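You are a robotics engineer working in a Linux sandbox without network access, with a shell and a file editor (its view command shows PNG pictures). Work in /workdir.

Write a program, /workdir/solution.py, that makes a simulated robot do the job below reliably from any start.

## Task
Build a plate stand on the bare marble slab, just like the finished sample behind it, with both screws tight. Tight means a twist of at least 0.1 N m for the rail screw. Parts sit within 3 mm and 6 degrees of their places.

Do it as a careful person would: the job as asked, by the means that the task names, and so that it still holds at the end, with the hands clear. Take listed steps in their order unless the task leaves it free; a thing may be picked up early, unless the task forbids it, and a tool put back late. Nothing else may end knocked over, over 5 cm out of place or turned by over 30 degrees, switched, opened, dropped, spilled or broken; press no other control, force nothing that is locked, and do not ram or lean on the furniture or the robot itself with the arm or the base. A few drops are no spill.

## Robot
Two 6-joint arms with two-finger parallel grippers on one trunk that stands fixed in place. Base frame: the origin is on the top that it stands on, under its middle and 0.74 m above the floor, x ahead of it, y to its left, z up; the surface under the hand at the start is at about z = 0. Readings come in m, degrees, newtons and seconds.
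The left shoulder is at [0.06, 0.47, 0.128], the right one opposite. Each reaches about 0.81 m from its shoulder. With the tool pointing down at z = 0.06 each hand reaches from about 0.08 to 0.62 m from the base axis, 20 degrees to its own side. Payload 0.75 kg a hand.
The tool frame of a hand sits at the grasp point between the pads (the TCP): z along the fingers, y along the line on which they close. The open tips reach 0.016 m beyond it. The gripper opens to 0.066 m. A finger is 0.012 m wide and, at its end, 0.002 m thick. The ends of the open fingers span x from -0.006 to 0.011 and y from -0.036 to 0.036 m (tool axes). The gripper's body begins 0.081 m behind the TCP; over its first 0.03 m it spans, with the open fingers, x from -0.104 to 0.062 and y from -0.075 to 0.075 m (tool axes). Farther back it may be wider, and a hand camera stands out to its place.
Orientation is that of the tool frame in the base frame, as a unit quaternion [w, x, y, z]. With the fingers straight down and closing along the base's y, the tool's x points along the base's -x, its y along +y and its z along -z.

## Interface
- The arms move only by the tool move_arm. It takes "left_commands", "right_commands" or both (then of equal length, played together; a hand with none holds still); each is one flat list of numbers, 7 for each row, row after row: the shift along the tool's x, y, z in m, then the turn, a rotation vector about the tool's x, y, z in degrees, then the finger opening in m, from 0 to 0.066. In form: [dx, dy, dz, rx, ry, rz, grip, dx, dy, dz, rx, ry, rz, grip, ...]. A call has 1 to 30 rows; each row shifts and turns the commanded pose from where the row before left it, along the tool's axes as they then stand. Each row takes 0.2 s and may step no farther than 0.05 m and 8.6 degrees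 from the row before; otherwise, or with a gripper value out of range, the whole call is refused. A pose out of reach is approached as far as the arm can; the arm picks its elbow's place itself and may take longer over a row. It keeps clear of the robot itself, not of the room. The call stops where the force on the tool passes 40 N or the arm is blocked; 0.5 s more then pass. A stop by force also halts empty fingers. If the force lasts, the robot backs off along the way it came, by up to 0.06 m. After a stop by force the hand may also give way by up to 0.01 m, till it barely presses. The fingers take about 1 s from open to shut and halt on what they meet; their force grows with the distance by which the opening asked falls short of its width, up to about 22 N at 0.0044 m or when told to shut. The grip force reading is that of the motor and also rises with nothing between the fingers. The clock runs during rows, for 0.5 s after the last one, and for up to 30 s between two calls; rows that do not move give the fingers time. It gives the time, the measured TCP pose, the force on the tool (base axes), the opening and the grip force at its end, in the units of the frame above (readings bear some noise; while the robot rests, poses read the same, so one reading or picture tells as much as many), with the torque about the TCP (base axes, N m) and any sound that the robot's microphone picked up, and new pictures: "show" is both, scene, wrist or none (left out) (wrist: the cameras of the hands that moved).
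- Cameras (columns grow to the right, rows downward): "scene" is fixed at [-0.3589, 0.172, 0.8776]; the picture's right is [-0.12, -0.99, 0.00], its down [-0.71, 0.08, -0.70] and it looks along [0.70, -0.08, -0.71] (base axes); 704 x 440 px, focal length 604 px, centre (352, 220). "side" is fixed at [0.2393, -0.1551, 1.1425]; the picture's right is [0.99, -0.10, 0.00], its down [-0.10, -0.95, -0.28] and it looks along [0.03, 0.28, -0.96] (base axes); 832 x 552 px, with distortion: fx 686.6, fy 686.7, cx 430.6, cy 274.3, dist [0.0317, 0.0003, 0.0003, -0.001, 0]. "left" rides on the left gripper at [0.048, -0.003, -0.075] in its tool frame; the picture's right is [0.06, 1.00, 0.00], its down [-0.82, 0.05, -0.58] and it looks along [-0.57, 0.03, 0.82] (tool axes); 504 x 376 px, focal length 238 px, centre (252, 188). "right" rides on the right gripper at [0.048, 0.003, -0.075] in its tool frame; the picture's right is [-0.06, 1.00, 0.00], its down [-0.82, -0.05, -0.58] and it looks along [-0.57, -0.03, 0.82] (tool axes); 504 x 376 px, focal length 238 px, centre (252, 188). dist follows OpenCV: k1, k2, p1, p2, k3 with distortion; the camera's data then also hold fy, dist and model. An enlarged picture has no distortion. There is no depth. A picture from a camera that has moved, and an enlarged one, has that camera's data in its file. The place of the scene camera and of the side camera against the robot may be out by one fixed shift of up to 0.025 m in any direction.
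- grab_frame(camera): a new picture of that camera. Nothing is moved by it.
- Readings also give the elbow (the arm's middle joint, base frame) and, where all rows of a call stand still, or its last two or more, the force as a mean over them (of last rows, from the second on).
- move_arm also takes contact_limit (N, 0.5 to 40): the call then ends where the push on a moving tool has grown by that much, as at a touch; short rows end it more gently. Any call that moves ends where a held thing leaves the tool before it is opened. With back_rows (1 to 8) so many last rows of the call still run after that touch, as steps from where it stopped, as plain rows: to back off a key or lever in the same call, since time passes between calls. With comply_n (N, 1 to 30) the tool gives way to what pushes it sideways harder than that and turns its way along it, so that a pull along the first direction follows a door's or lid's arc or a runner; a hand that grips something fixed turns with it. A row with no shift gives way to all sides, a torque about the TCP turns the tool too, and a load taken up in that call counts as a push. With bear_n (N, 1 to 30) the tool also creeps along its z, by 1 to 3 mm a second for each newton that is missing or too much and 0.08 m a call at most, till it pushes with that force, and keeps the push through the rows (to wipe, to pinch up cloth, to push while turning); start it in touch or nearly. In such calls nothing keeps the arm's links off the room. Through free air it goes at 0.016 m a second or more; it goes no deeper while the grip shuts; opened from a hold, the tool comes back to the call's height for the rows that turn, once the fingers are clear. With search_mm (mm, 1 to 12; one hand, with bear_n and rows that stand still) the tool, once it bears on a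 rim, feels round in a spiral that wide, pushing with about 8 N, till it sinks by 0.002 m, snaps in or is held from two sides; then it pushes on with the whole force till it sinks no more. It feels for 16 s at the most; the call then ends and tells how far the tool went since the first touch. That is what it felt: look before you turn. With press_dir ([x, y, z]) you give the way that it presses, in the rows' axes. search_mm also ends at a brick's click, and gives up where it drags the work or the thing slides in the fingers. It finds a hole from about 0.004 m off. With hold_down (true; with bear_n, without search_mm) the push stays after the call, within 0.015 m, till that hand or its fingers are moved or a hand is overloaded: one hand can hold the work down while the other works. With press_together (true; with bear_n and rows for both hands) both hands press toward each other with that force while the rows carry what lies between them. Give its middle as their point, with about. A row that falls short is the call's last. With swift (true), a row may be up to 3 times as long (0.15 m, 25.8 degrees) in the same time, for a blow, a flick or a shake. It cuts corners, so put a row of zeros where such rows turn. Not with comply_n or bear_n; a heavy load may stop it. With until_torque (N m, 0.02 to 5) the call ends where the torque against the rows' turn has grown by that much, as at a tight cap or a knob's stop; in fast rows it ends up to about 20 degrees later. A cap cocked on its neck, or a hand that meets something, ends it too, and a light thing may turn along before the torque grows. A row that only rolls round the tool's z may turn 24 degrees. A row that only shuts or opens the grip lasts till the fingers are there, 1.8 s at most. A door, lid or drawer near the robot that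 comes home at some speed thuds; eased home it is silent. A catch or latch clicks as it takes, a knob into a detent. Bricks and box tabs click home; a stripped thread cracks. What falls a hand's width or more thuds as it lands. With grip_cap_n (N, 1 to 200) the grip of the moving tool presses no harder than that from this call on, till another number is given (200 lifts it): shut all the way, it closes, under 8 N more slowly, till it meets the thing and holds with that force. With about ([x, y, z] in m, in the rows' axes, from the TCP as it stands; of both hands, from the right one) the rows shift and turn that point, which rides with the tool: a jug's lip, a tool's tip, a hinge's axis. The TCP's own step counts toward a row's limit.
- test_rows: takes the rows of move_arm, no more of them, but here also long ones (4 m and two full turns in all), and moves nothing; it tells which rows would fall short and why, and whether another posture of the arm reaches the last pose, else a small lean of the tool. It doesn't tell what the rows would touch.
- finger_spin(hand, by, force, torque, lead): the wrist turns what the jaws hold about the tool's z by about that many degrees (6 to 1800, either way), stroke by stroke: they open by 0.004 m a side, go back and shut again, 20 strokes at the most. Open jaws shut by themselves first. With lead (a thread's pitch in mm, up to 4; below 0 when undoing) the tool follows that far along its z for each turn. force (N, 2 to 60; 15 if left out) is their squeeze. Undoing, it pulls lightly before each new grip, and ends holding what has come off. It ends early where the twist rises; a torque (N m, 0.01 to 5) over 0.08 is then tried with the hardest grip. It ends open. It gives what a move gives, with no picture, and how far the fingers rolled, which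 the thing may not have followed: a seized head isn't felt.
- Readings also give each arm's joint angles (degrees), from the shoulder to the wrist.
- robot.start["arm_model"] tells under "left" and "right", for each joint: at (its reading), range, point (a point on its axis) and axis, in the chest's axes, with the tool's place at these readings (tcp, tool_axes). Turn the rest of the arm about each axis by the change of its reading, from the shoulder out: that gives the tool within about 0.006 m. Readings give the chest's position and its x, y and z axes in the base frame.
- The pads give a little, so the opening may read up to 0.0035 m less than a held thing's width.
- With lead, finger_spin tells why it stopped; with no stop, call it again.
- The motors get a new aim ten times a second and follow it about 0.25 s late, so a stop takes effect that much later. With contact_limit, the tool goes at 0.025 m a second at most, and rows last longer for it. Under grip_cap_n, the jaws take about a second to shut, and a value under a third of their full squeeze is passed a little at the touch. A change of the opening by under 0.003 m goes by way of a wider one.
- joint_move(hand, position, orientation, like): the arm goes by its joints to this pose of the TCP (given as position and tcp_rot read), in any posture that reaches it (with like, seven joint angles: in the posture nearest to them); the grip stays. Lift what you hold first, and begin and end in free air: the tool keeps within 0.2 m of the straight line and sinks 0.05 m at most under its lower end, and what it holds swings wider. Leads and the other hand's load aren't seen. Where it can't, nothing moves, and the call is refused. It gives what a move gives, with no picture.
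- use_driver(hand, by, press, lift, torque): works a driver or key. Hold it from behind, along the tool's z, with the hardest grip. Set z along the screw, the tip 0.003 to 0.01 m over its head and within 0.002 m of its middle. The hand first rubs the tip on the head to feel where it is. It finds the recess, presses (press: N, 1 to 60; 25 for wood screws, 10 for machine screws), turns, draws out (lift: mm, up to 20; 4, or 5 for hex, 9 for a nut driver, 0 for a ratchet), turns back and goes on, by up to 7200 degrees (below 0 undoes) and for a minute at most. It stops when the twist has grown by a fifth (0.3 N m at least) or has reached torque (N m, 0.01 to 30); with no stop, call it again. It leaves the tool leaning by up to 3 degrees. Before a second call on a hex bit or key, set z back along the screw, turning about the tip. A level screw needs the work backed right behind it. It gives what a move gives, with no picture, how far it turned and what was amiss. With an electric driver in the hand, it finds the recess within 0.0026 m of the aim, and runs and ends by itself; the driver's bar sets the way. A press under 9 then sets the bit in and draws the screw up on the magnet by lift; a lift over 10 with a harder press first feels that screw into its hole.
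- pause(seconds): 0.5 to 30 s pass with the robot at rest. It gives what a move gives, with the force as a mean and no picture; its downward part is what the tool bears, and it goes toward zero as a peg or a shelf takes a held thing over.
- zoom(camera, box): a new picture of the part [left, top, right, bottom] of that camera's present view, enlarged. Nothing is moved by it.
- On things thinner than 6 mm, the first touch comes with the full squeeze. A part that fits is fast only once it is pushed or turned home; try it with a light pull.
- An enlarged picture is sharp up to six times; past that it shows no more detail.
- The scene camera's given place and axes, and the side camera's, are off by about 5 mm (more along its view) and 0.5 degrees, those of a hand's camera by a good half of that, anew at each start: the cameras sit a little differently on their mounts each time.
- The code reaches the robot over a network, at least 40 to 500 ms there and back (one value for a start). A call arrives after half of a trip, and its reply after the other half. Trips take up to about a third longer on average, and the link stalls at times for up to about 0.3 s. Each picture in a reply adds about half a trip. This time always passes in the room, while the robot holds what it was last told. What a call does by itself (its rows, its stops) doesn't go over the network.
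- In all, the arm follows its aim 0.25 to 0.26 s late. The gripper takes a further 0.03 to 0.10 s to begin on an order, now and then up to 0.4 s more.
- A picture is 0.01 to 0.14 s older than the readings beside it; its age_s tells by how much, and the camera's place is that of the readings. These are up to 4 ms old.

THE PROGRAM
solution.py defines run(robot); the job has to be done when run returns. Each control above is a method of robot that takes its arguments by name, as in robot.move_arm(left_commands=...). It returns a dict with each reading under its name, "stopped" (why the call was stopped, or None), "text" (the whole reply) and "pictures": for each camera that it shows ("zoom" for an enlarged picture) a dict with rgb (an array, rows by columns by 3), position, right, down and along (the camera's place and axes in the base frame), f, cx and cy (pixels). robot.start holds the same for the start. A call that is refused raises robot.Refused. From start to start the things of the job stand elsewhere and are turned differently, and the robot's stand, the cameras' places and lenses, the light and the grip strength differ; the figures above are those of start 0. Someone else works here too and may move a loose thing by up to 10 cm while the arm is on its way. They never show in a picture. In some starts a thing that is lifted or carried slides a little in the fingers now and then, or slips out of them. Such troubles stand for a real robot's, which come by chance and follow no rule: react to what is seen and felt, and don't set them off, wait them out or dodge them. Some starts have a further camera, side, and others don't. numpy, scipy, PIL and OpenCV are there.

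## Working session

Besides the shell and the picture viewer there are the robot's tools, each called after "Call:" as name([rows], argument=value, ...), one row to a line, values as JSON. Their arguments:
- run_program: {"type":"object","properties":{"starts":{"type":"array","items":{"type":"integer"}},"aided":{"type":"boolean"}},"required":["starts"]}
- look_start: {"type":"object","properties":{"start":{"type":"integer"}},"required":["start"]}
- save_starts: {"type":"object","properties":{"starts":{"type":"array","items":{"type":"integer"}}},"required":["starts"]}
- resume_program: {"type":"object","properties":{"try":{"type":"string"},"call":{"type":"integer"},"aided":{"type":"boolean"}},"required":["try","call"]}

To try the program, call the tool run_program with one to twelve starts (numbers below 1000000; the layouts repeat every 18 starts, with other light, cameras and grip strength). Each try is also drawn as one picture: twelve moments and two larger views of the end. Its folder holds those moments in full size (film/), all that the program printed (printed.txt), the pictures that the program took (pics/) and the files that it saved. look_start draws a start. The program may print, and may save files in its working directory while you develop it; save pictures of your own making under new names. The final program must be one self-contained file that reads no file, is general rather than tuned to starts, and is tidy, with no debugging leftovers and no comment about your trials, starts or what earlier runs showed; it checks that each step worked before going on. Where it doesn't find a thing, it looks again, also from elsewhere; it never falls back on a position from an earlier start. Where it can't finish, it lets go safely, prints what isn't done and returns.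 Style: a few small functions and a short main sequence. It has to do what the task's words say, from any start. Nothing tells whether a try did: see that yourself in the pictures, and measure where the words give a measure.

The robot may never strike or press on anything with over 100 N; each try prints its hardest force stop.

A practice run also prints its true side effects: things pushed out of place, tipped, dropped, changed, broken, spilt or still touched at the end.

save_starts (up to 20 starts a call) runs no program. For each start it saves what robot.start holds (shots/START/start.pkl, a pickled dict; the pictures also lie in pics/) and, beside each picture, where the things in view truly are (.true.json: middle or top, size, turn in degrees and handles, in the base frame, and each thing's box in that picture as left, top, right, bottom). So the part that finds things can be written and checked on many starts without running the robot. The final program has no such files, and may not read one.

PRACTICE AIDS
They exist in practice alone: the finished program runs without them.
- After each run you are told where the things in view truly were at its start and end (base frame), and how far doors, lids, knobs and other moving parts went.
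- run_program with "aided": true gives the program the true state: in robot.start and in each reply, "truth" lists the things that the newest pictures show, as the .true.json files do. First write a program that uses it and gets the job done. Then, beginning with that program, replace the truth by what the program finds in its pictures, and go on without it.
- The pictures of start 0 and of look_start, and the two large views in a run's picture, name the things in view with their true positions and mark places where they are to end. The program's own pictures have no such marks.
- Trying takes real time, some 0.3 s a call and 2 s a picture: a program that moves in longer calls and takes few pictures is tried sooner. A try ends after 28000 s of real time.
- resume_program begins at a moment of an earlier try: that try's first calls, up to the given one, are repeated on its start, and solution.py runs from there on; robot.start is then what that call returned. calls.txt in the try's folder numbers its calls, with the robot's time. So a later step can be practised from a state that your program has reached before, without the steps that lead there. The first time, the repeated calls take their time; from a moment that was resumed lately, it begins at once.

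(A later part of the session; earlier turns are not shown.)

```bash
cd /workdir; ls; ls src tmp; wc -l src/*; cat tmp/build.sh; cat src/a_base.py
```

```text
__pycache__
pics
runs
shots
solution.py
src
start0
tmp
src:
a_base.py
b_vision.py
c_survey.py
d_parts.py

tmp:
a.png
an1.py
an10.py
an11.py
an12.py
an13.py
an14.py
an15.py
an16.py
an17.py
an18.py
an19.py
an2.py
an3.py
an4.py
an5.py
an6.py
an7.py
an8.py
an9.py
b.png
build.sh
cal.pkl
cal7.pkl
cal8.pkl
d14.pkl
d16.pkl
dev.py
e1.py
e2.py
e3.py
e4.py
e5.py
ef.py
f0.png
f5.png
kin.py
meas.py
mont.py
off.py
plot.py
pnp0.pkl
pnp5.pkl
recal.py
sheet.py
sheet0.png
sheet1.png
sheet2.png
sheet2.py
st.py
state.py
t_spot.py
  274 src/a_base.py
  217 src/b_vision.py
   51 src/c_survey.py
   54 src/d_parts.py
  596 total
#!/bin/bash
cd /workdir; cat src/[a-y]_*.py "$@" > solution.py; python3 -m py_compile solution.py
"""Builds the plate stand with the left arm, guided by that hand's camera."""
import cv2
import numpy as np
from numpy.linalg import inv, norm
from scipy.ndimage import map_coordinates
from scipy.optimize import least_squares
from scipy.spatial.transform import Rotation

# Sizes in m. Poses are 4 x 4 matrices; the frame of a part lies in the middle of its underside.
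OPEN = 0.066
SLAB = np.array([0.15, 0.31, 0.018])
RAIL = np.array([0.022, 0.23, 0.02])
RAIL_X, RAIL_Y, RAIL_END = (-0.042, 0.042), 0.03, 0.104
PEG_HOLES = np.arange(-2, 3) * 0.038
RING_Y = -0.1213


class Trouble(Exception):
    """A step did not work."""


# ---------------------------------------------------------------- geometry

def pose(position=(0, 0, 0), rotation=np.eye(3)):
    matrix = np.eye(4)
    matrix[:3, :3], matrix[:3, 3] = rotation, position
    return matrix


def shift(x=0.0, y=0.0, z=0.0):
    return pose((x, y, z))


def turn(axis, angle):
    """A rotation by an angle in radians about axis 0, 1 or 2."""
    i, j = (axis + 1) % 3, (axis + 2) % 3
    matrix = np.eye(4)
    matrix[i, i] = matrix[j, j] = np.cos(angle)
    matrix[j, i], matrix[i, j] = np.sin(angle), -np.sin(angle)
    return matrix


def from_vector(vector):
    return pose(vector[:3], Rotation.from_rotvec(vector[3:]).as_matrix())


def to_vector(matrix):
    return np.r_[matrix[:3, 3], Rotation.from_matrix(matrix[:3, :3]).as_rotvec()]


def apply(matrix, points):
    return np.asarray(points) @ matrix[:3, :3].T + matrix[:3, 3]


def heading(matrix):
    return np.arctan2(matrix[1, 0], matrix[0, 0])


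def on_table(x, y, yaw):
    return shift(x, y) @ turn(2, yaw)


def tool_pose(position, yaw, pitch=0.0, roll=0.0):
    """Fingers down, facing yaw, their tips swung that way by pitch (degrees)."""
    yaw, pitch, roll = np.radians([yaw, pitch, roll])
    return pose(position) @ turn(2, yaw) @ turn(1, -pitch) @ turn(0, roll) @ turn(1, np.pi)


# ---------------------------------------------------------------- arm

SHOULDER = np.array([0.06, 0.47, 0.1279])
UPPER_ARM, FOREARM, HAND = np.array([0.05955, 0, 0.3]), 0.3, 0.1998
JOINT_LOW = np.radians([-170, -98, 22, -170, 12, -168])
JOINT_HIGH = np.radians([170, 66, 172, 170, 121, 168])


def link_frames(q):
    base = pose(SHOULDER) @ turn(2, -q[0])
    upper = base @ turn(1, q[1])
    elbow = upper @ pose(UPPER_ARM) @ turn(1, q[2] - np.pi / 2)
    forearm = elbow @ shift(FOREARM) @ turn(0, -q[3])
    wrist = forearm @ turn(1, q[4])
    tool = wrist @ turn(0, -q[5]) @ shift(HAND) @ turn(1, np.pi / 2)
    return base, upper, elbow, forearm, wrist, tool


def forward(q):
    return link_frames(q)[-1]


def joint_axes(q):
    frames = link_frames(q)
    axes = [sign * f[:3, k] for f, k, sign in zip(frames, (2, 1, 1, 0, 1, 2), (-1, 1, 1, -1, 1, -1))]
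    return np.array(axes), np.array([f[:3, 3] for f in frames])


def inverse(tool):
    """The joint angles for a tool pose, or None where it is out of reach."""
    x, y, z = tool[:3, 3] - HAND * tool[:3, 2] - SHOULDER
    span, upper = norm([x, y, z]), norm(UPPER_ARM)
    if not 0.05 < span < upper + FOREARM:
        return None
    crank = np.arctan2(UPPER_ARM[0], UPPER_ARM[2])
    q0 = -np.arctan2(y, x)
    q1 = np.arctan2(np.hypot(x, y), z) - np.arccos((upper**2 + span**2 - FOREARM**2) / (2 * upper * span)) - crank
    q2 = crank + np.pi - np.arccos((upper**2 + FOREARM**2 - span**2) / (2 * upper * FOREARM))
    w = turn(1, np.pi / 2 - q1 - q2) @ turn(2, q0) @ tool @ turn(1, -np.pi / 2)
    q = np.array([q0, q1, q2, -np.arctan2(w[1, 0], -w[2, 0]), np.arccos(w[0, 0]), -np.arctan2(w[0, 1], w[0, 2])])
    return q if np.all((JOINT_LOW < q) & (q < JOINT_HIGH)) else None


def joint_lag(q):
    """How far each joint hangs behind its aim under gravity, and how far more friction holds it."""
    axes, points = joint_axes(q)
    masses = ((0.8, (points[1] + points[2]) / 2, 1), (0.8, (points[2] + points[3]) / 2, 2),
              (0.9, 0.55 * points[3] + 0.45 * points[5], 5))
    torque = sum(m * (np.cross(c - points, [0, 0, -9.8]) * axes).sum(1) * (np.arange(6) <= last)
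                 for m, c, last in masses)
    sag = -np.radians([0, 0.145, 0.14, 0.5, 0.5, 0]) * torque
    return sag, np.radians([0.2, 0.17 + 0.085 * abs(torque[1]), 0.5, 0.2, 0.3, 0.18])


def read_tool(reply, hand="left"):
    w, x, y, z = reply[hand + "_tcp_rot"]
    return pose(reply[hand + "_position"], Rotation.from_quat([x, y, z, w]).as_matrix())


def read_joints(reply):
    """The joint angles, sharpened by the finer reading of the tool's pose."""
    q = np.radians(np.delete(reply["left_joint angles"], 2))
    axes, points = joint_axes(q)
    read, reckoned = read_tool(reply), forward(q)
    slopes = np.vstack([np.cross(axes, points[5] - points).T, axes.T, np.eye(6)])
    error = np.r_[read[:3, 3] - reckoned[:3, 3], to_vector(read @ inv(reckoned))[3:], np.zeros(6)]
    weight = 1 / np.repeat([1e-4, 7e-4, 5e-4, 5e-4], 3)
    return q + np.linalg.lstsq(slopes * weight[:, None], error * weight, rcond=None)[0]


def row(start, end, grip):
    step = to_vector(inv(start) @ end)
    return [*map(float, step[:3]), *map(float, np.degrees(step[3:])), float(grip)]


class Arm:
    """The left arm. Its poses are true ones: the readings, corrected by the calibrated joint offsets."""

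    def __init__(self, robot):
        self.robot, self.stand, self.offsets, self.grip = robot, np.eye(4), np.zeros(6), OPEN
        self.trim = np.zeros((2, 6))
        self.take(robot.start)
        picture = robot.start["pictures"]["left"]
        axes = Rotation.from_matrix(np.array([picture[k] for k in ("right", "down", "along")]).T)
        self.mount = inv(forward(self.q)) @ pose(picture["position"], axes.as_matrix())
        self.anchor()

    def take(self, reply):
        self.reply, self.q, self.opening = reply, read_joints(reply), reply["left_opening"]

    def tool_at(self, q):
        return self.stand @ forward(q + self.offsets)

    @property
    def tool(self):
        return self.tool_at(self.q)

    def joints(self, tool):
        q = inverse(inv(self.stand) @ tool)
        if q is None:
            raise Trouble("a pose is out of reach")
        return q - self.offsets

    def rows(self, aims):
        chain = [forward(q) for q in [self.aim, *aims]]
        return [value for a, b in zip(chain, chain[1:]) for value in row(a, b, self.grip)]

    def send(self, rows, **options):
        """Gives why the rows ended early, or None."""
        self.take(self.robot.move_arm(left_commands=rows, **options))
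        why = self.reply["stopped"] or ("out of reach" if "out of reach" in self.reply["text"] else None)
        if why:
            self.aim, self.anchored = self.q + joint_lag(self.q)[0], False
        return why

    def play(self, aims, **options):
        """Sends the motors through a list of joint aims."""
        for first in range(0, len(aims), 30):
            rows, self.aim = self.rows(aims[first:first + 30]), aims[first:first + 30][-1]
            why = self.send(rows, **options)
            if why:
                raise Trouble("the arm was stopped: " + why)

    def anchor(self):
        """Tells the motors an absolute aim, here in free air, so that later rows start from a known pose."""
        self.aim, self.anchored = self.q + joint_lag(self.q)[0], True
        tool = forward(self.aim)
        x, y, z, w = map(float, Rotation.from_matrix(tool[:3, :3]).as_quat())
        self.take(self.robot.joint_move(hand="left", position=tool[:3, 3].tolist(), orientation=[w, x, y, z],
                                        like=self.reply["left_joint angles"]))

    def follow(self, tools, pace=1.0, free=True):
        """Moves through tool poses, making up for sag and friction; what is left over in free air is learned."""
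        aims, before = [self.aim], self.q
        for q in map(self.joints, tools):
            sag, friction = joint_lag(q)
            way = np.clip((q - before) / np.radians(0.1), -1, 1)
            blend = np.array([1 - way, 1 + way]) / 2
            aims.append(q + sag + friction * way + (blend * self.trim).sum(0))
            before = q
        self.play(timed(aims, pace))
        if free:
            self.trim += 0.25 * blend * np.clip(q - self.q, -0.01, 0.01)

    def move(self, tool, pace=1.0, free=True):
        self.follow(straight(self.tool, tool), pace, free)

    def sweep(self, tool):
        """Poses on the way to one, with the joints turning evenly and the height changing evenly."""
        start, end = self.q, self.joints(tool)
        parts = np.linspace(0, 1, int(np.degrees(abs(end - start).max()) / 3) + 3)
        path = [self.tool_at(start + (end - start) * part) for part in parts]
        heights = self.tool[2, 3] + parts * (tool[2, 3] - self.tool[2, 3])
        return [shift(z=max(0.0, z - step[2, 3])) @ step for step, z in zip(path, heights)]

    def can_reach(self, tools):
        """Whether the robot itself lets the hand go to the first pose and on through the others."""
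        way = self.sweep(tools[0])
        aims = [self.joints(tool) for tool in way[::len(way) // 12 + 1] + list(tools)]
        return "short" not in self.robot.test_rows(left_commands=self.rows(aims))["text"]

    def miss(self, tool, point):
        return apply(self.tool, point) - apply(tool, point)

    def fingers(self, grip):
        self.grip = grip
        self.play([self.aim] * 2)

    def look(self):
        self.play([self.aim], show="wrist")
        return View(self, self.reply["pictures"]["left"])


def straight(start, end):
    """Poses along the straight line from one pose to another."""
    step = to_vector(inv(start) @ end)
    count = int(max(norm(step[:3]) / 0.02, norm(step[3:]) / 0.1)) + 1
    return [start @ from_vector(step * k / count) for k in range(1, count + 1)]


def timed(aims, pace):
    """Resamples a joint path into rows that start and end gently."""
    tools = [forward(q) for q in aims]
    steps = np.array([to_vector(inv(a) @ b) for a, b in zip(tools, tools[1:])])
    cost = np.maximum(norm(steps[:, :3], axis=1) / 0.042, norm(steps[:, 3:], axis=1) / np.radians(7.2)) / pace
    along = np.r_[0, np.cumsum(cost + 1e-6)]
    count = int(along[-1]) + 3
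    speed = np.minimum(np.minimum(np.arange(1, count + 1), np.arange(count, 0, -1)), 3)
    while along[-1] * speed.max() > speed.sum():
        speed = np.insert(speed, len(speed) // 2, 3)
    marks = np.cumsum(speed) / speed.sum() * along[-1]
    return list(np.array([np.interp(marks, along, joint) for joint in np.array(aims).T]).T)


def park_right_arm(robot):
    """Takes the right hand to its own side."""
    reply = robot.start
    for _ in range(4):
        tool = read_tool(reply, "right")
        if tool[1, 3] < -0.35:
            return
        path = [tool, *straight(tool, pose((0.33, -0.45, 0.25), tool[:3, :3]))][:31]
        reply = robot.move_arm(right_commands=[value for a, b in zip(path, path[1:]) for value in row(a, b, OPEN)])
    raise Trouble("the right hand is in the way")
```

```bash
cd /workdir; cat src/b_vision.py
```

```text
# ---------------------------------------------------------------- pictures

LIGHT, DARK, WARM, COLD, OTHER = (1, 0), (-1, 0), (0, 1), (0, -1), (0, 0)
FINGER_HULL = np.array([(x, y, z) for xs, ys, z in (((-0.002, 0.011), (-0.0005, 0.003), 0.016),
                                                   ((0.022,), (0.001, 0.09), -0.042),
                                                   ((-0.025,), (0.001, 0.09), -0.07)) for x in xs for y in ys])


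class View:
    """A picture of the hand's camera: its brightness, its warmth and what the fingers leave clear."""

    def __init__(self, arm, picture):
        self.arm, self.q, self.f = arm, arm.q, picture["f"]
        self.centre = np.array([picture["cx"], picture["cy"]]) - 0.5
        light = cv2.GaussianBlur((np.float32(picture["rgb"]) / 255) ** 2.2, (0, 0), 0.7)
        self.bright, self.warm = light.mean(2), light[..., 0] - light[..., 2]
        self.clear = np.ones(self.bright.shape, np.uint8)
        for side in (-1, 1):
            finger = (FINGER_HULL + [0, arm.opening / 2, 0]) * [1, side, 1]
            hull = cv2.convexHull(np.int32(self.pixels(apply(inv(arm.mount), finger))))
            cv2.fillConvexPoly(self.clear, hull, 0)
        self.clear = cv2.erode(self.clear, np.ones((5, 5)), borderValue=0)

    @property
    def camera(self):
        return self.arm.tool_at(self.q) @ self.arm.mount

    def pixels(self, points):
        return points[..., :2] / np.maximum(points[..., 2:], 0.002) * self.f + self.centre


def edge(points, along, outward, outside):
    """Edge samples: place, direction, outward direction, and how the outside differs from the inside."""
    return np.hstack([np.broadcast_to(part, (len(points), np.shape(part)[-1]))
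                      for part in (points, along, outward, outside)])


def line(start, end, outward, outside, step=0.004):
    way = np.subtract(end, start)
    count = max(2, int(norm(way) / step))
    return edge(start + (np.arange(count)[:, None] + 0.5) / count * way, way / norm(way), outward, outside)


def circle(centre, radius, outside, count=16):
    angle = np.arange(count) * 2 * np.pi / count
    outward = np.c_[np.cos(angle), np.sin(angle), 0 * angle]
    return edge(centre + radius * outward, np.cross([0, 0, 1], outward), outward, outside)


def facing(edges, eye, sign=1):
    """The samples on the side toward the eye, or with sign -1 away from it."""
    sight = eye - edges[:, :3]
    return edges[sign * (sight * edges[:, 6:9]).sum(1) > 0]


def rectangle(size, z, outside):
    a, b = size[0] / 2, size[1] / 2
    return np.vstack([line((-a, s * b, z), (a, s * b, z), (0, s, 0), outside) for s in (-1, 1)]
                     + [line((s * a, -b, z), (s * a, b, z), (s, 0, 0), outside) for s in (-1, 1)])


def cylinder(eye, radius, low, high, outside, bevel=0.0, step=0.003):
    """The outline of an upright cylinder, as the eye sees it."""
    angle = np.arctan2(eye[1], eye[0]) + np.array([-1, 1]) * np.arccos(min(radius / norm(eye[:2]), 1))
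    sides = [line(radius * n + (0, 0, low + bevel), radius * n + (0, 0, high - bevel), n, outside, step)
             for n in np.c_[np.cos(angle), np.sin(angle), [0, 0]]]
    count = max(24, int(6 * radius / step))
    ends = [facing(circle((0, 0, z), radius - bevel / 4, outside, count), eye, sign * np.sign(eye[2] - z))
            for z, sign in ((low + 0.4 * bevel, 1), (high - 0.4 * bevel, -1))]
    return np.vstack(sides + ends)


def moved(model, place):
    """An edge model that stands at a place in another frame."""
    def edges(eye):
        samples = model(apply(inv(place), eye))
        return edge(apply(place, samples[:, :3]), samples[:, 3:6] @ place[:3, :3].T,
                    samples[:, 6:9] @ place[:3, :3].T, samples[:, 9:])
    return edges


def joined(models):
    return lambda eye: np.vstack([model(eye) for model in models])


def find_edges(view, placed, edges, reach):
    """Looks for each edge sample across its direction, within reach pixels."""
    at = view.pixels(apply(placed, edges[:, :3]))
    along, outward = (view.pixels(apply(placed, edges[:, :3] + 1e-4 * edges[:, k:k + 3])) - at for k in (3, 6))
    normal = along[:, ::-1] * [1, -1] / (norm(along, axis=1, keepdims=True) + 1e-9)
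    normal *= np.sign((normal * outward).sum(1, keepdims=True))
    offsets = np.arange(-reach - 1, reach + 1.01, 0.5)
    probes = (at[:, None] + offsets[:, None] * normal[:, None]).transpose(2, 0, 1)[::-1]
    clear = map_coordinates(view.clear, probes, order=0) > 0
    bright, warm = (map_coordinates(channel, probes, order=1) for channel in (view.bright, view.warm))
    brighter, warmer = ((c[:, 2:] - c[:, :-2]) / (bright.mean(1, keepdims=True) + 0.01) for c in (bright, warm))
    slope = np.where(edges[:, 9:].any(1, keepdims=True), edges[:, 9:10] * brighter + edges[:, 10:] * warmer,
                     np.hypot(brighter, warmer)) * (clear[:, 2:] & clear[:, :-2])
    best = np.argmax(slope[:, 1:-1] * np.exp(-0.5 * (offsets[2:-2] / reach) ** 2), axis=1) + 1
    before, peak, after = (slope[np.arange(len(best)), best + k] for k in (-1, 0, 1))
    visible = clear[:, len(offsets) // 2]
    found = visible & (peak > 0.06) & (peak >= np.maximum(before, after)) & (before * after != 0)
    offset = offsets[best + 1] + 0.25 * (before - after) / np.minimum(before - 2 * peak + after, -1e-9)
    return visible, found, at + offset[:, None] * normal, normal


class Fit:
    """The pose of an edge model in a view, fitted from a guess that is good to spread (m and radians)."""

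    def __init__(self, view, model, guess, spread, reaches=(6, 4, 2, 2)):
        origin, prior = inv(view.camera) @ guess, np.diag(1 / np.square([*spread, 0.2]))
        self.view, self.placed, glare = view, origin, 0.0
        for reach in reaches:
            edges = model(inv(self.placed)[:3, 3])
            visible, found, seen, normal = find_edges(view, self.placed, edges, reach)
            points, side, seen, normal = edges[found, :3], np.sign(edges[found, 9:].sum(1)), seen[found], normal[found]
            for scale in np.maximum(reach / np.array([2, 4, 6]), 0.4):
                local = apply(self.placed, points)
                error = ((view.pixels(local) - seen) * normal).sum(1) + glare * side
                pull = np.c_[normal, -(normal * local[:, :2]).sum(1) / local[:, 2]] * view.f / local[:, 2:]
                pull = pull @ self.placed[:3, :3]
                slopes = np.c_[pull, np.cross(points, pull), side]
                weight = 0.5 / (scale * (1 + (error / scale) ** 2)) ** 2
                stiffness = slopes.T @ (slopes * weight[:, None]) + prior
                push = slopes.T @ (weight * error) + prior @ [*to_vector(inv(origin) @ self.placed), glare]
                step = -np.linalg.solve(stiffness, push)
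                self.placed, glare = self.placed @ from_vector(step[:6]), glare + step[6]
        self.doubt, self.glare = inv(stiffness)[:6, :6], glare
        self.count = int((abs(error) < 1).sum())
        self.share = self.count / max(visible.sum(), 1)

    @property
    def pose(self):
        return self.view.camera @ self.placed


def plan(view, channel, z, area, cell):
    """A picture redrawn as a map of the level z over area (x0, y0, x1, y1), and where that map is valid."""
    to_camera = inv(view.camera) @ np.array([[cell, 0, area[0]], [0, cell, area[1]], [0, 0, z], [0, 0, 1]])
    lens = np.array([[view.f, 0, view.centre[0]], [0, view.f, view.centre[1]], [0, 0, 1]])
    size = tuple(int(round((area[k + 2] - area[k]) / cell)) for k in (0, 1))
    drawn, valid = (cv2.warpPerspective(np.float32(layer), lens @ to_camera[:3], size,
                                        flags=cv2.INTER_LINEAR | cv2.WARP_INVERSE_MAP)
                    for layer in (channel, view.clear))
    return drawn, np.float32(valid > 0.99)


def correlate(image, kernel):
    return cv2.filter2D(image, -1, np.float32(kernel), borderType=cv2.BORDER_CONSTANT)


def kernel_grid(radius, cell, yaw):
    """The coordinates, in the frame of a part turned by yaw, of the cells round it."""
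    y, x = np.mgrid[-int(radius / cell):int(radius / cell) + 1, -int(radius / cell):int(radius / cell) + 1] * cell
    return x * np.cos(yaw) + y * np.sin(yaw), y * np.cos(yaw) - x * np.sin(yaw)


def patch_mean(drawn, valid, patch):
    """At each place of a map, its mean under a patch, and the share of the patch that is valid."""
    cover = correlate(valid, patch / patch.sum())
    return correlate(drawn * valid, patch / patch.sum()) / np.maximum(cover, 0.3), cover


def peaks(scores, yaws, area, cell, count, apart):
    """The best places in a stack of score maps, one map for each yaw: (score, pose)."""
    best, which, found = np.max(scores, 0), np.argmax(scores, 0), []
    for _ in range(count):
        j, i = np.unravel_index(np.argmax(best), best.shape)
        found.append((best[j, i], on_table(area[0] + i * cell, area[1] + j * cell, yaws[which[j, i]])))
        cv2.circle(best, (int(i), int(j)), int(apart / cell), -9, -1)
    return found


# ---------------------------------------------------------------- the slab, and calibration on it

def slab_edges(eye):
    inserts = [(x, RAIL_Y + RAIL_END, SLAB[2]) for x in RAIL_X]
    brass = (0.5, -1)
    ring = [facing(circle((0, RING_Y, z), radius, np.multiply(brass, way), 32), eye, way * side)
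            for radius, way in ((0.029, 1), (0.026, -1)) for z, side in ((SLAB[2], 1), (0.025, -1))]
    return np.vstack([rectangle(SLAB, SLAB[2], DARK), *ring, *(circle(c, 0.0052, (1, -0.5)) for c in inserts)])


def spot_slab(view):
    """Places where a view shows a pale, unwarm oblong of the slab's size."""
    area, cell, yaws = (-0.1, -0.45, 0.75, 0.45), 0.005, np.radians(np.arange(-40, 41, 4))
    drawn, valid = plan(view, 0.3 * np.log(view.bright + 0.01) - abs(view.warm) / (view.bright + 0.01), SLAB[2],
                        area, cell)
    scores = []
    for yaw in yaws:
        x, y = kernel_grid(0.2, cell, yaw)
        beyond = np.maximum(abs(x) - SLAB[0] / 2, abs(y) - SLAB[1] / 2)
        inside, cover = patch_mean(drawn, valid, beyond < 0)
        outside, _ = patch_mean(drawn, valid, (beyond > 0) & (beyond < 0.025))
        scores.append((inside - outside) * np.clip(cover / 0.7, 0, 1))
    return [place for _, place in peaks(scores, yaws, area, cell, 2, 0.12)]


def calibrate(arm, fits, nominal):
    """Finds the joint offsets, camera mount and lean of the stand that bring all sightings of the slab to agree."""
    spread = np.r_[[0.01] * 2, [0.06] * 3, [0.003] * 3, [0.005] * 3, 0.004, 0.01, 0.01, 1, 1, 1]
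    floor = np.diag(np.repeat([1.5e-4, 5e-4], 3) ** 2)
    weights = [np.linalg.cholesky(inv(fit.doubt + floor)).T for fit in fits]

    def errors(x):
        arm.offsets, arm.mount = np.r_[0, x[:5]], nominal @ from_vector(x[5:11])
        arm.stand = pose(SHOULDER) @ from_vector([0, 0, *x[11:14], 0]) @ pose(-SHOULDER)
        back = inv(on_table(*x[14:]))
        return np.concatenate([w @ to_vector(back @ fit.pose) for w, fit in zip(weights, fits)] + [x / spread])

    start = np.r_[np.zeros(14), fits[-1].pose[:2, 3], heading(fits[-1].pose)]
    result = least_squares(errors, start, x_scale=np.minimum(spread, 0.03), max_nfev=6)
    result = least_squares(errors, result.x, x_scale=np.minimum(spread, 0.03), loss="cauchy", f_scale=2, max_nfev=6)
    misfit = np.sqrt(np.mean(errors(result.x) ** 2))
    return on_table(*result.x[14:]), misfit
```

```bash
cd /workdir; cat src/c_survey.py src/d_parts.py; echo ------; cat tmp/dev.py; echo -----; cat tmp/state.py; echo ----; cat tmp/off.py; echo ----; cat tmp/t_spot.py; echo ---; cat tmp/mont.py
```

```text
LOOSE = np.repeat([0.03, 0.1], 3)
SLAB_VIEWS = ((-90, 0, 0), (-75, 25, 0), (-60, 5, 22), (-50, 10, -25), (0, 0, 0), (20, 0, -20),
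              (-125, 15, 10), (-165, 0, 15))


def within_reach(tool):
    """A pose, drawn toward the shoulder as far as is needed to reach it."""
    way = (SHOULDER - tool[:3, 3]) * [1, 1, 0]
    for part in np.arange(0, 0.6, 0.02):
        nearer = pose(part * way) @ tool
        q = inverse(nearer)
        if q is not None and q[2] > np.radians(38):
            return nearer
    raise Trouble("a pose is out of reach")


def swing(arm, tool):
    """Goes to a pose in free air, turning the joints evenly and keeping up."""
    start, end = arm.q, arm.joints(tool)
    count = int(np.degrees(abs(end - start).max()) / 4) + 2
    path = [arm.tool_at(start + (end - start) * k / count) for k in range(1, count + 1)]
    heights = np.linspace(arm.tool[2, 3], tool[2, 3], count + 1)[1:]
    arm.follow([shift(z=max(0.0, z - p[2, 3])) @ p for p, z in zip(path, heights)])


def find_slab(arm):
    for place, yaw in (((0.3, 0.17, 0.26), -90), ((0.24, 0.14, 0.26), -60), ((0.36, 0.2, 0.26), -110)):
        swing(arm, tool_pose(place, yaw))
        view = arm.look()
        fits = [Fit(view, slab_edges, guess, LOOSE, (16, 16, 10, 6, 4, 2, 2)) for guess in spot_slab(view)]
        fits = [fit for fit in fits if fit.share > 0.6 and fit.count > 100]
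        if fits:
            return min(fits, key=lambda fit: fit.pose[0, 3])
    raise Trouble("the slab was not found")


def study_slab(arm):
    """Looks at the slab from many sides and calibrates on it; gives its pose."""
    nominal, fits = arm.mount, [find_slab(arm)]
    slab, misfit = calibrate(arm, fits, nominal)
    for yaw, pitch, roll in SLAB_VIEWS:
        ahead = 0.08 * abs(np.sin(np.radians(yaw)))
        swing(arm, within_reach(slab @ tool_pose((0, 0.02, 0.02), yaw, pitch, roll) @ shift(ahead, 0, -0.19)))
        fit = Fit(arm.look(), slab_edges, slab, LOOSE, (16, 10, 6, 4, 2, 2))
        if fit.share > 0.6:
            fits.append(fit)
            slab, misfit = calibrate(arm, fits, nominal)
    print(len(fits), round(misfit,2), np.degrees(arm.offsets).round(2), (to_vector(inv(nominal) @ arm.mount)*1000).round(1), slab[:2, 3].round(4), np.degrees(heading(slab)).round(2))
    return slab


# ---------------------------------------------------------------- the parts

NEAR = np.repeat([0.003, 0.012], 3)
FLAT = np.array([0.006, 0.006, 0.001, 0.005, 0.005, 0.05])
AREA, CELL = (-0.08, -0.2, 0.7, 0.68), 0.002
BLOCK_TOP = 0.02


def rail_edges(eye):
    holes = [circle((0, y, RAIL[2]), 0.00515, WARM) for y in PEG_HOLES]
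    ends = [circle((0, y, RAIL[2]), 0.0033, WARM, 12) for y in (-RAIL_END, RAIL_END)]
    return np.vstack([rectangle(RAIL, RAIL[2], COLD), *holes, *ends])


def peg_edges(length):
    return lambda eye: cylinder(eye, 0.005, 0, length, OTHER, 0.002)


def screw_edges(eye):
    return np.vstack([cylinder(eye, 0.003, 0, 0.024, WARM, 0.0006, 0.0015), cylinder(eye, 0.0055, 0.028, 0.032, WARM, 0.0008, 0.001)])


def beaker_edges(eye):
    rim = circle((0, 0, 0.085), 0.025, DARK, 40)
    return np.vstack([cylinder(eye, 0.0249, 0, 0.0855, (0.5, 1), 0.0015), facing(rim, eye),
                      circle((0, 0, 0.085), 0.0218, LIGHT, 40)])


def spot_map(views, z, radius, outside):
    """How much each place on the level z looks like a disc that differs so from what is round it."""
    x, y = kernel_grid(radius + 0.006, CELL, 0)
    distance, sector = np.hypot(x, y), np.round(np.arctan2(y, x) / (np.pi / 4)) % 4
    patches = [distance < radius - 0.0005] + [(abs(distance - radius - 0.003) < 0.0025) & (sector == k) for k in range(4)]
    total, weights = 0, 0.05
    for view in views:
        channel = outside[0] * np.log(view.bright + 0.01) + outside[1] * view.warm / (view.bright + 0.01)
        drawn, valid = plan(view, channel, z, AREA, CELL)
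        means, seen = np.moveaxis([patch_mean(drawn, valid, patch) for patch in patches], 1, 0)
        weight = np.clip(2 * seen.min(0) - 0.8, 0, 1)
        contrast = 0.75 * means[1:].min(0) + 0.25 * means[1:].mean(0) - means[0]
        total, weights = total + weight * np.tanh(2 * contrast), weights + weight
    return np.float32(total / weights)


def spot(views, marks, yaws, count=6):
    """Likely poses of a thing that shows as discs: (x, y, z, radius, outside)."""
    maps = {kind: spot_map(views, *kind) for kind in {mark[2:] for mark in marks}}
    scores = []
    for yaw in yaws:
        steps = apply(turn(2, yaw), [(*mark[:2], 0) for mark in marks])[:, :2] / CELL
        layers = [cv2.warpAffine(maps[mark[2:]], np.c_[np.eye(2), -step], maps[mark[2:]].shape[::-1])
                  for mark, step in zip(marks, steps)]
        scores.append(np.mean(layers, 0) - 0.5 * np.std(layers, 0))
    return peaks(scores, yaws, AREA, CELL, count, 0.012)
------
import pickle, time
np.set_printoptions(suppress=True, linewidth=200, precision=2)
LOG = []
class Spy:
    def __init__(s, robot):
        s.r = robot; s.start = robot.start; s.Refused = robot.Refused; s.truth = robot.start.get('truth')
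    def __getattr__(s, name):
        def call(**k):
            r = getattr(s.r, name)(**k)
            if 'truth' in r: s.truth = r['truth']
            LOG.append((name, k, r)); return r
        return call
def dump(robot, **more):
    pickle.dump(dict(start=robot.start, log=LOG, **more), open('log.pkl', 'wb'))
def things(robot, name): return [t for t in robot.truth if t['name'] == name]
def mm(v): return (np.array(v) * 1000).round(1)
def say(arm, tag, goal=None, point=(0, 0, 0)):
    r = arm.reply
    print(len(LOG), tag, 'miss', '' if goal is None else mm(arm.miss(goal, point)), 'F', r['left_ft_force'], 'op %.1f' % (arm.opening * 1000), r['left_gripper_force'], r['stopped'] or '', r.get('sound', ''))
def vec(M): e = to_vector(M); return np.r_[e[:3] * 1000, np.degrees(e[3:])].round(2)
def thread(arm, goal, point, top, depth, tries=8, tag=''):
    """goal: tool pose when home; top: height above home at which contact begins"""
    for k in range(tries):
        for h in ((0.012, 0.005) if k == 0 else (0.009, 0.004)):
            arm.move(shift(z=top + h) @ goal, 0.4)
        aim = shift(z=top - depth) @ goal
        arm.move(aim, 0.2, free=False); say(arm, tag + ' tap', aim, point)
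        if arm.miss(aim, point)[2] < depth / 2: return True
    return False
-----
#!/usr/bin/env python3
"""state.py RUN -> tmp/st.py with the calibration of that run"""
import sys,pickle,numpy as np
d=pickle.load(open(f'/workdir/runs/{sys.argv[1]}/log.pkl','rb'))
open('/workdir/tmp/st.py','w').write('ST = '+repr({k:np.array(d[k]).tolist() for k in ('offsets','mount','stand','slab')})+'''
def resumed(robot, grip):
    arm = Arm.__new__(Arm); arm.robot = robot; arm.trim = np.zeros((2, 6)); arm.grip = grip
    arm.offsets, arm.mount, arm.stand = (np.array(ST[k]) for k in ('offsets', 'mount', 'stand'))
    arm.take(robot.start); arm.aim = arm.q + joint_lag(arm.q)[0]
    return arm, np.array(ST['slab'])
''')
----
import sys,pickle; sys.path.insert(0,'/workdir')
import numpy as np,cv2
exec(open('/workdir/src/a_base.py').read())
import glob
for f in sorted(glob.glob('/workdir/src/[b-y]_*.py')): exec(compile(open(f).read(),f,'exec'))
np.set_printoptions(suppress=True,linewidth=200,precision=2)
Arm.anchor=lambda s:None
def load(run):
    d=pickle.load(open(f'/workdir/runs/{run}/log.pkl','rb'))
    class R: start=d['start']
    arm=Arm(R); arm.nominal=arm.mount; views=[]
    for i,(n,k,r) in enumerate(d['log']):
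        if 'left_position' in r: arm.take(r)
        if 'left' in r.get('pictures',{}):
            v=View(arm,r['pictures']['left']); v.raw=r['pictures']['left']['rgb']; v.truth=r.get('truth'); v.i=i+1; v.opening=arm.opening; views.append(v)
    if d.get('offsets') is not None: arm.offsets,arm.mount,arm.stand=d['offsets'],d['mount'],d.get('stand',np.eye(4))
    return d,arm,views
def draw(v,placed=None,model=None,k=2,im=None,col=None,gamma=1):
    if im is None: im=cv2.resize((255*(v.raw[:,:,::-1]/255.)**gamma).astype('u1'),None,fx=k,fy=k,interpolation=cv2.INTER_CUBIC)
    if model is None: return im
    E=model(inv(placed)[:3,3]); vis,found,seen,n=find_edges(v,placed,E,2)
    at=v.pixels(apply(placed,E[:,:3])); good=found&(norm(seen-at,axis=1)<1)
    for p,a,g in zip((at+.5)*k-.5,vis,good):
        if abs(p).max()<4000: cv2.circle(im,tuple((p*8).astype(int)),9,col or ((0,255,0) if g else (0,0,255) if a else (255,0,0)),-1,cv2.LINE_AA,3)
    return im
def sheet(ims,cols,out='/workdir/tmp/a.png'):
    H=max(i.shape[0] for i in ims);W=max(i.shape[1] for i in ims)
    ims=[np.pad(i if i.ndim==3 else np.dstack([i]*3),((0,H-i.shape[0]),(0,W-i.shape[1]),(0,0))) for i in ims]
    while len(ims)%cols: ims.append(np.zeros_like(ims[0]))
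    cv2.imwrite(out,np.vstack([np.hstack(ims[i:i+cols]) for i in range(0,len(ims),cols)]))
def commands(d):
    t=read_tool(d['start']); C=tool_pose(t[:3,3]+[0,0,.004],0); out=[]
    global JOINT_LOW
    JOINT_LOW=JOINT_LOW-.3
    for n,k,r in d['log']:
        if n=='move_arm' and 'left_commands' in k:
            for x in np.reshape(k['left_commands'],(-1,7)): C=C@from_vector(np.r_[x[:3],np.radians(x[3:6])])
        if n=='joint_move': w,x,y,z=k['orientation']; C=pose(k['position'],Rotation.from_quat([x,y,z,w]).as_matrix())
        out.append(C)
    return out
def load7(s):
    d,arm,views=load(f'007_start{s}'); arm.offsets,arm.mount,arm.stand,slab=pickle.load(open('/workdir/tmp/cal8.pkl','rb'))[s]
    return d,arm,views,slab
def vec(M): e=to_vector(M); return np.r_[e[:3]*1000,np.degrees(e[3:])].round(2)
def bundle(V,make,x,scale,reaches=(4,3,2,2)):
    """make(x,eye)->edges in world; fits x over views"""
    x=np.array(x,float)
    for reach in reaches:
        rows=[]
        for v in V:
            C=v.camera; eye=C[:3,3]; E=make(x,eye); vis,fo,seen,n=find_edges(v,inv(C),E,reach)
            if fo.sum()>5: rows.append((v,inv(C),eye,len(E),fo,seen[fo],n[fo]))
        def err(x):
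            out=[]
            for v,P,eye,N,fo,seen,n in rows:
                E=make(x,eye); out.append(((v.pixels(apply(P,E[fo,:3]))-seen)*n).sum(1))
            return np.concatenate(out)
        x=least_squares(err,x,loss='cauchy',f_scale=.4,x_scale=scale,diff_step=None).x
    return x,err(x)
----
exec(open('/workdir/tmp/off.py').read())
import time
RM=[(0,y,.02,.005,LIGHT) for y in PEG_HOLES]+[(0,y,.02,.0033,LIGHT) for y in (-RAIL_END,RAIL_END)]
ys=np.arange(-2,3)*.036
BM=[(-.024,y,.07,.005,DARK) for y in ys]+[(.024,y,.11,.005,DARK) for y in ys]+[(x,-.112,.037,.0055,WARM) for x in (-.024,.024)]
KM=[(0,0,.085,.025,WARM),(0,0,.04,.025,WARM),(0,0,.001,.025,WARM)]
for s in (0,1,2,9,12,13,15,16):
    d,arm,views,slab=load7(s); T=d['start']['truth']; sx={9:(.25,.05),13:(.25,0)}.get(s,(.35,0)); W=slab@shift(-sx[0],-sx[1])
    V=views[9:13]; t0=time.time()
    def show(found,truth):
        return ' '.join('%.2f%s'%(sc,(lambda e:'(%.0f)'%e if e<45 else '')(min(norm(p[:2,3]-apply(W,c)[:2])*1000 for c in truth))) for sc,p in found)
    print(s,'rail ',show(spot(V,RM,np.radians(np.arange(0,180,2))),[t['centre'] for t in T if 'beech' in t['name']]))
    print(s,'block',show(spot(V,BM,np.radians(np.arange(0,360,2))),[np.mean([t['centre'] for t in T if 'peg' in t['name']],0)]))
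    print(s,'beakr',show(spot(V,KM,[0]),[t['centre'] for t in T if 'beaker' in t['name']]), '%.1f s'%(time.time()-t0))
---
#!/usr/bin/env python3
import sys,numpy as np,cv2,os
out=sys.argv[1]; cols=int(sys.argv[2]); w=int(sys.argv[3]); fs=sys.argv[4:]
ims=[]
for f in fs:
    im=cv2.imread(f); h=int(round(w*im.shape[0]/im.shape[1]))
    im=cv2.resize(im,(w,h),interpolation=cv2.INTER_AREA if w<im.shape[1] else cv2.INTER_CUBIC)
    cv2.putText(im,os.path.basename(f)[:-4],(4,14),0,0.5,(0,0,255),1)
    ims.append(im)
H=max(i.shape[0] for i in ims)
ims=[np.pad(i,((0,H-i.shape[0]),(0,0),(0,0))) for i in ims]
while len(ims)%cols: ims.append(np.zeros_like(ims[0]))
cv2.imwrite(out,np.vstack([np.hstack(ims[i:i+cols]) for i in range(0,len(ims),cols)]))
```

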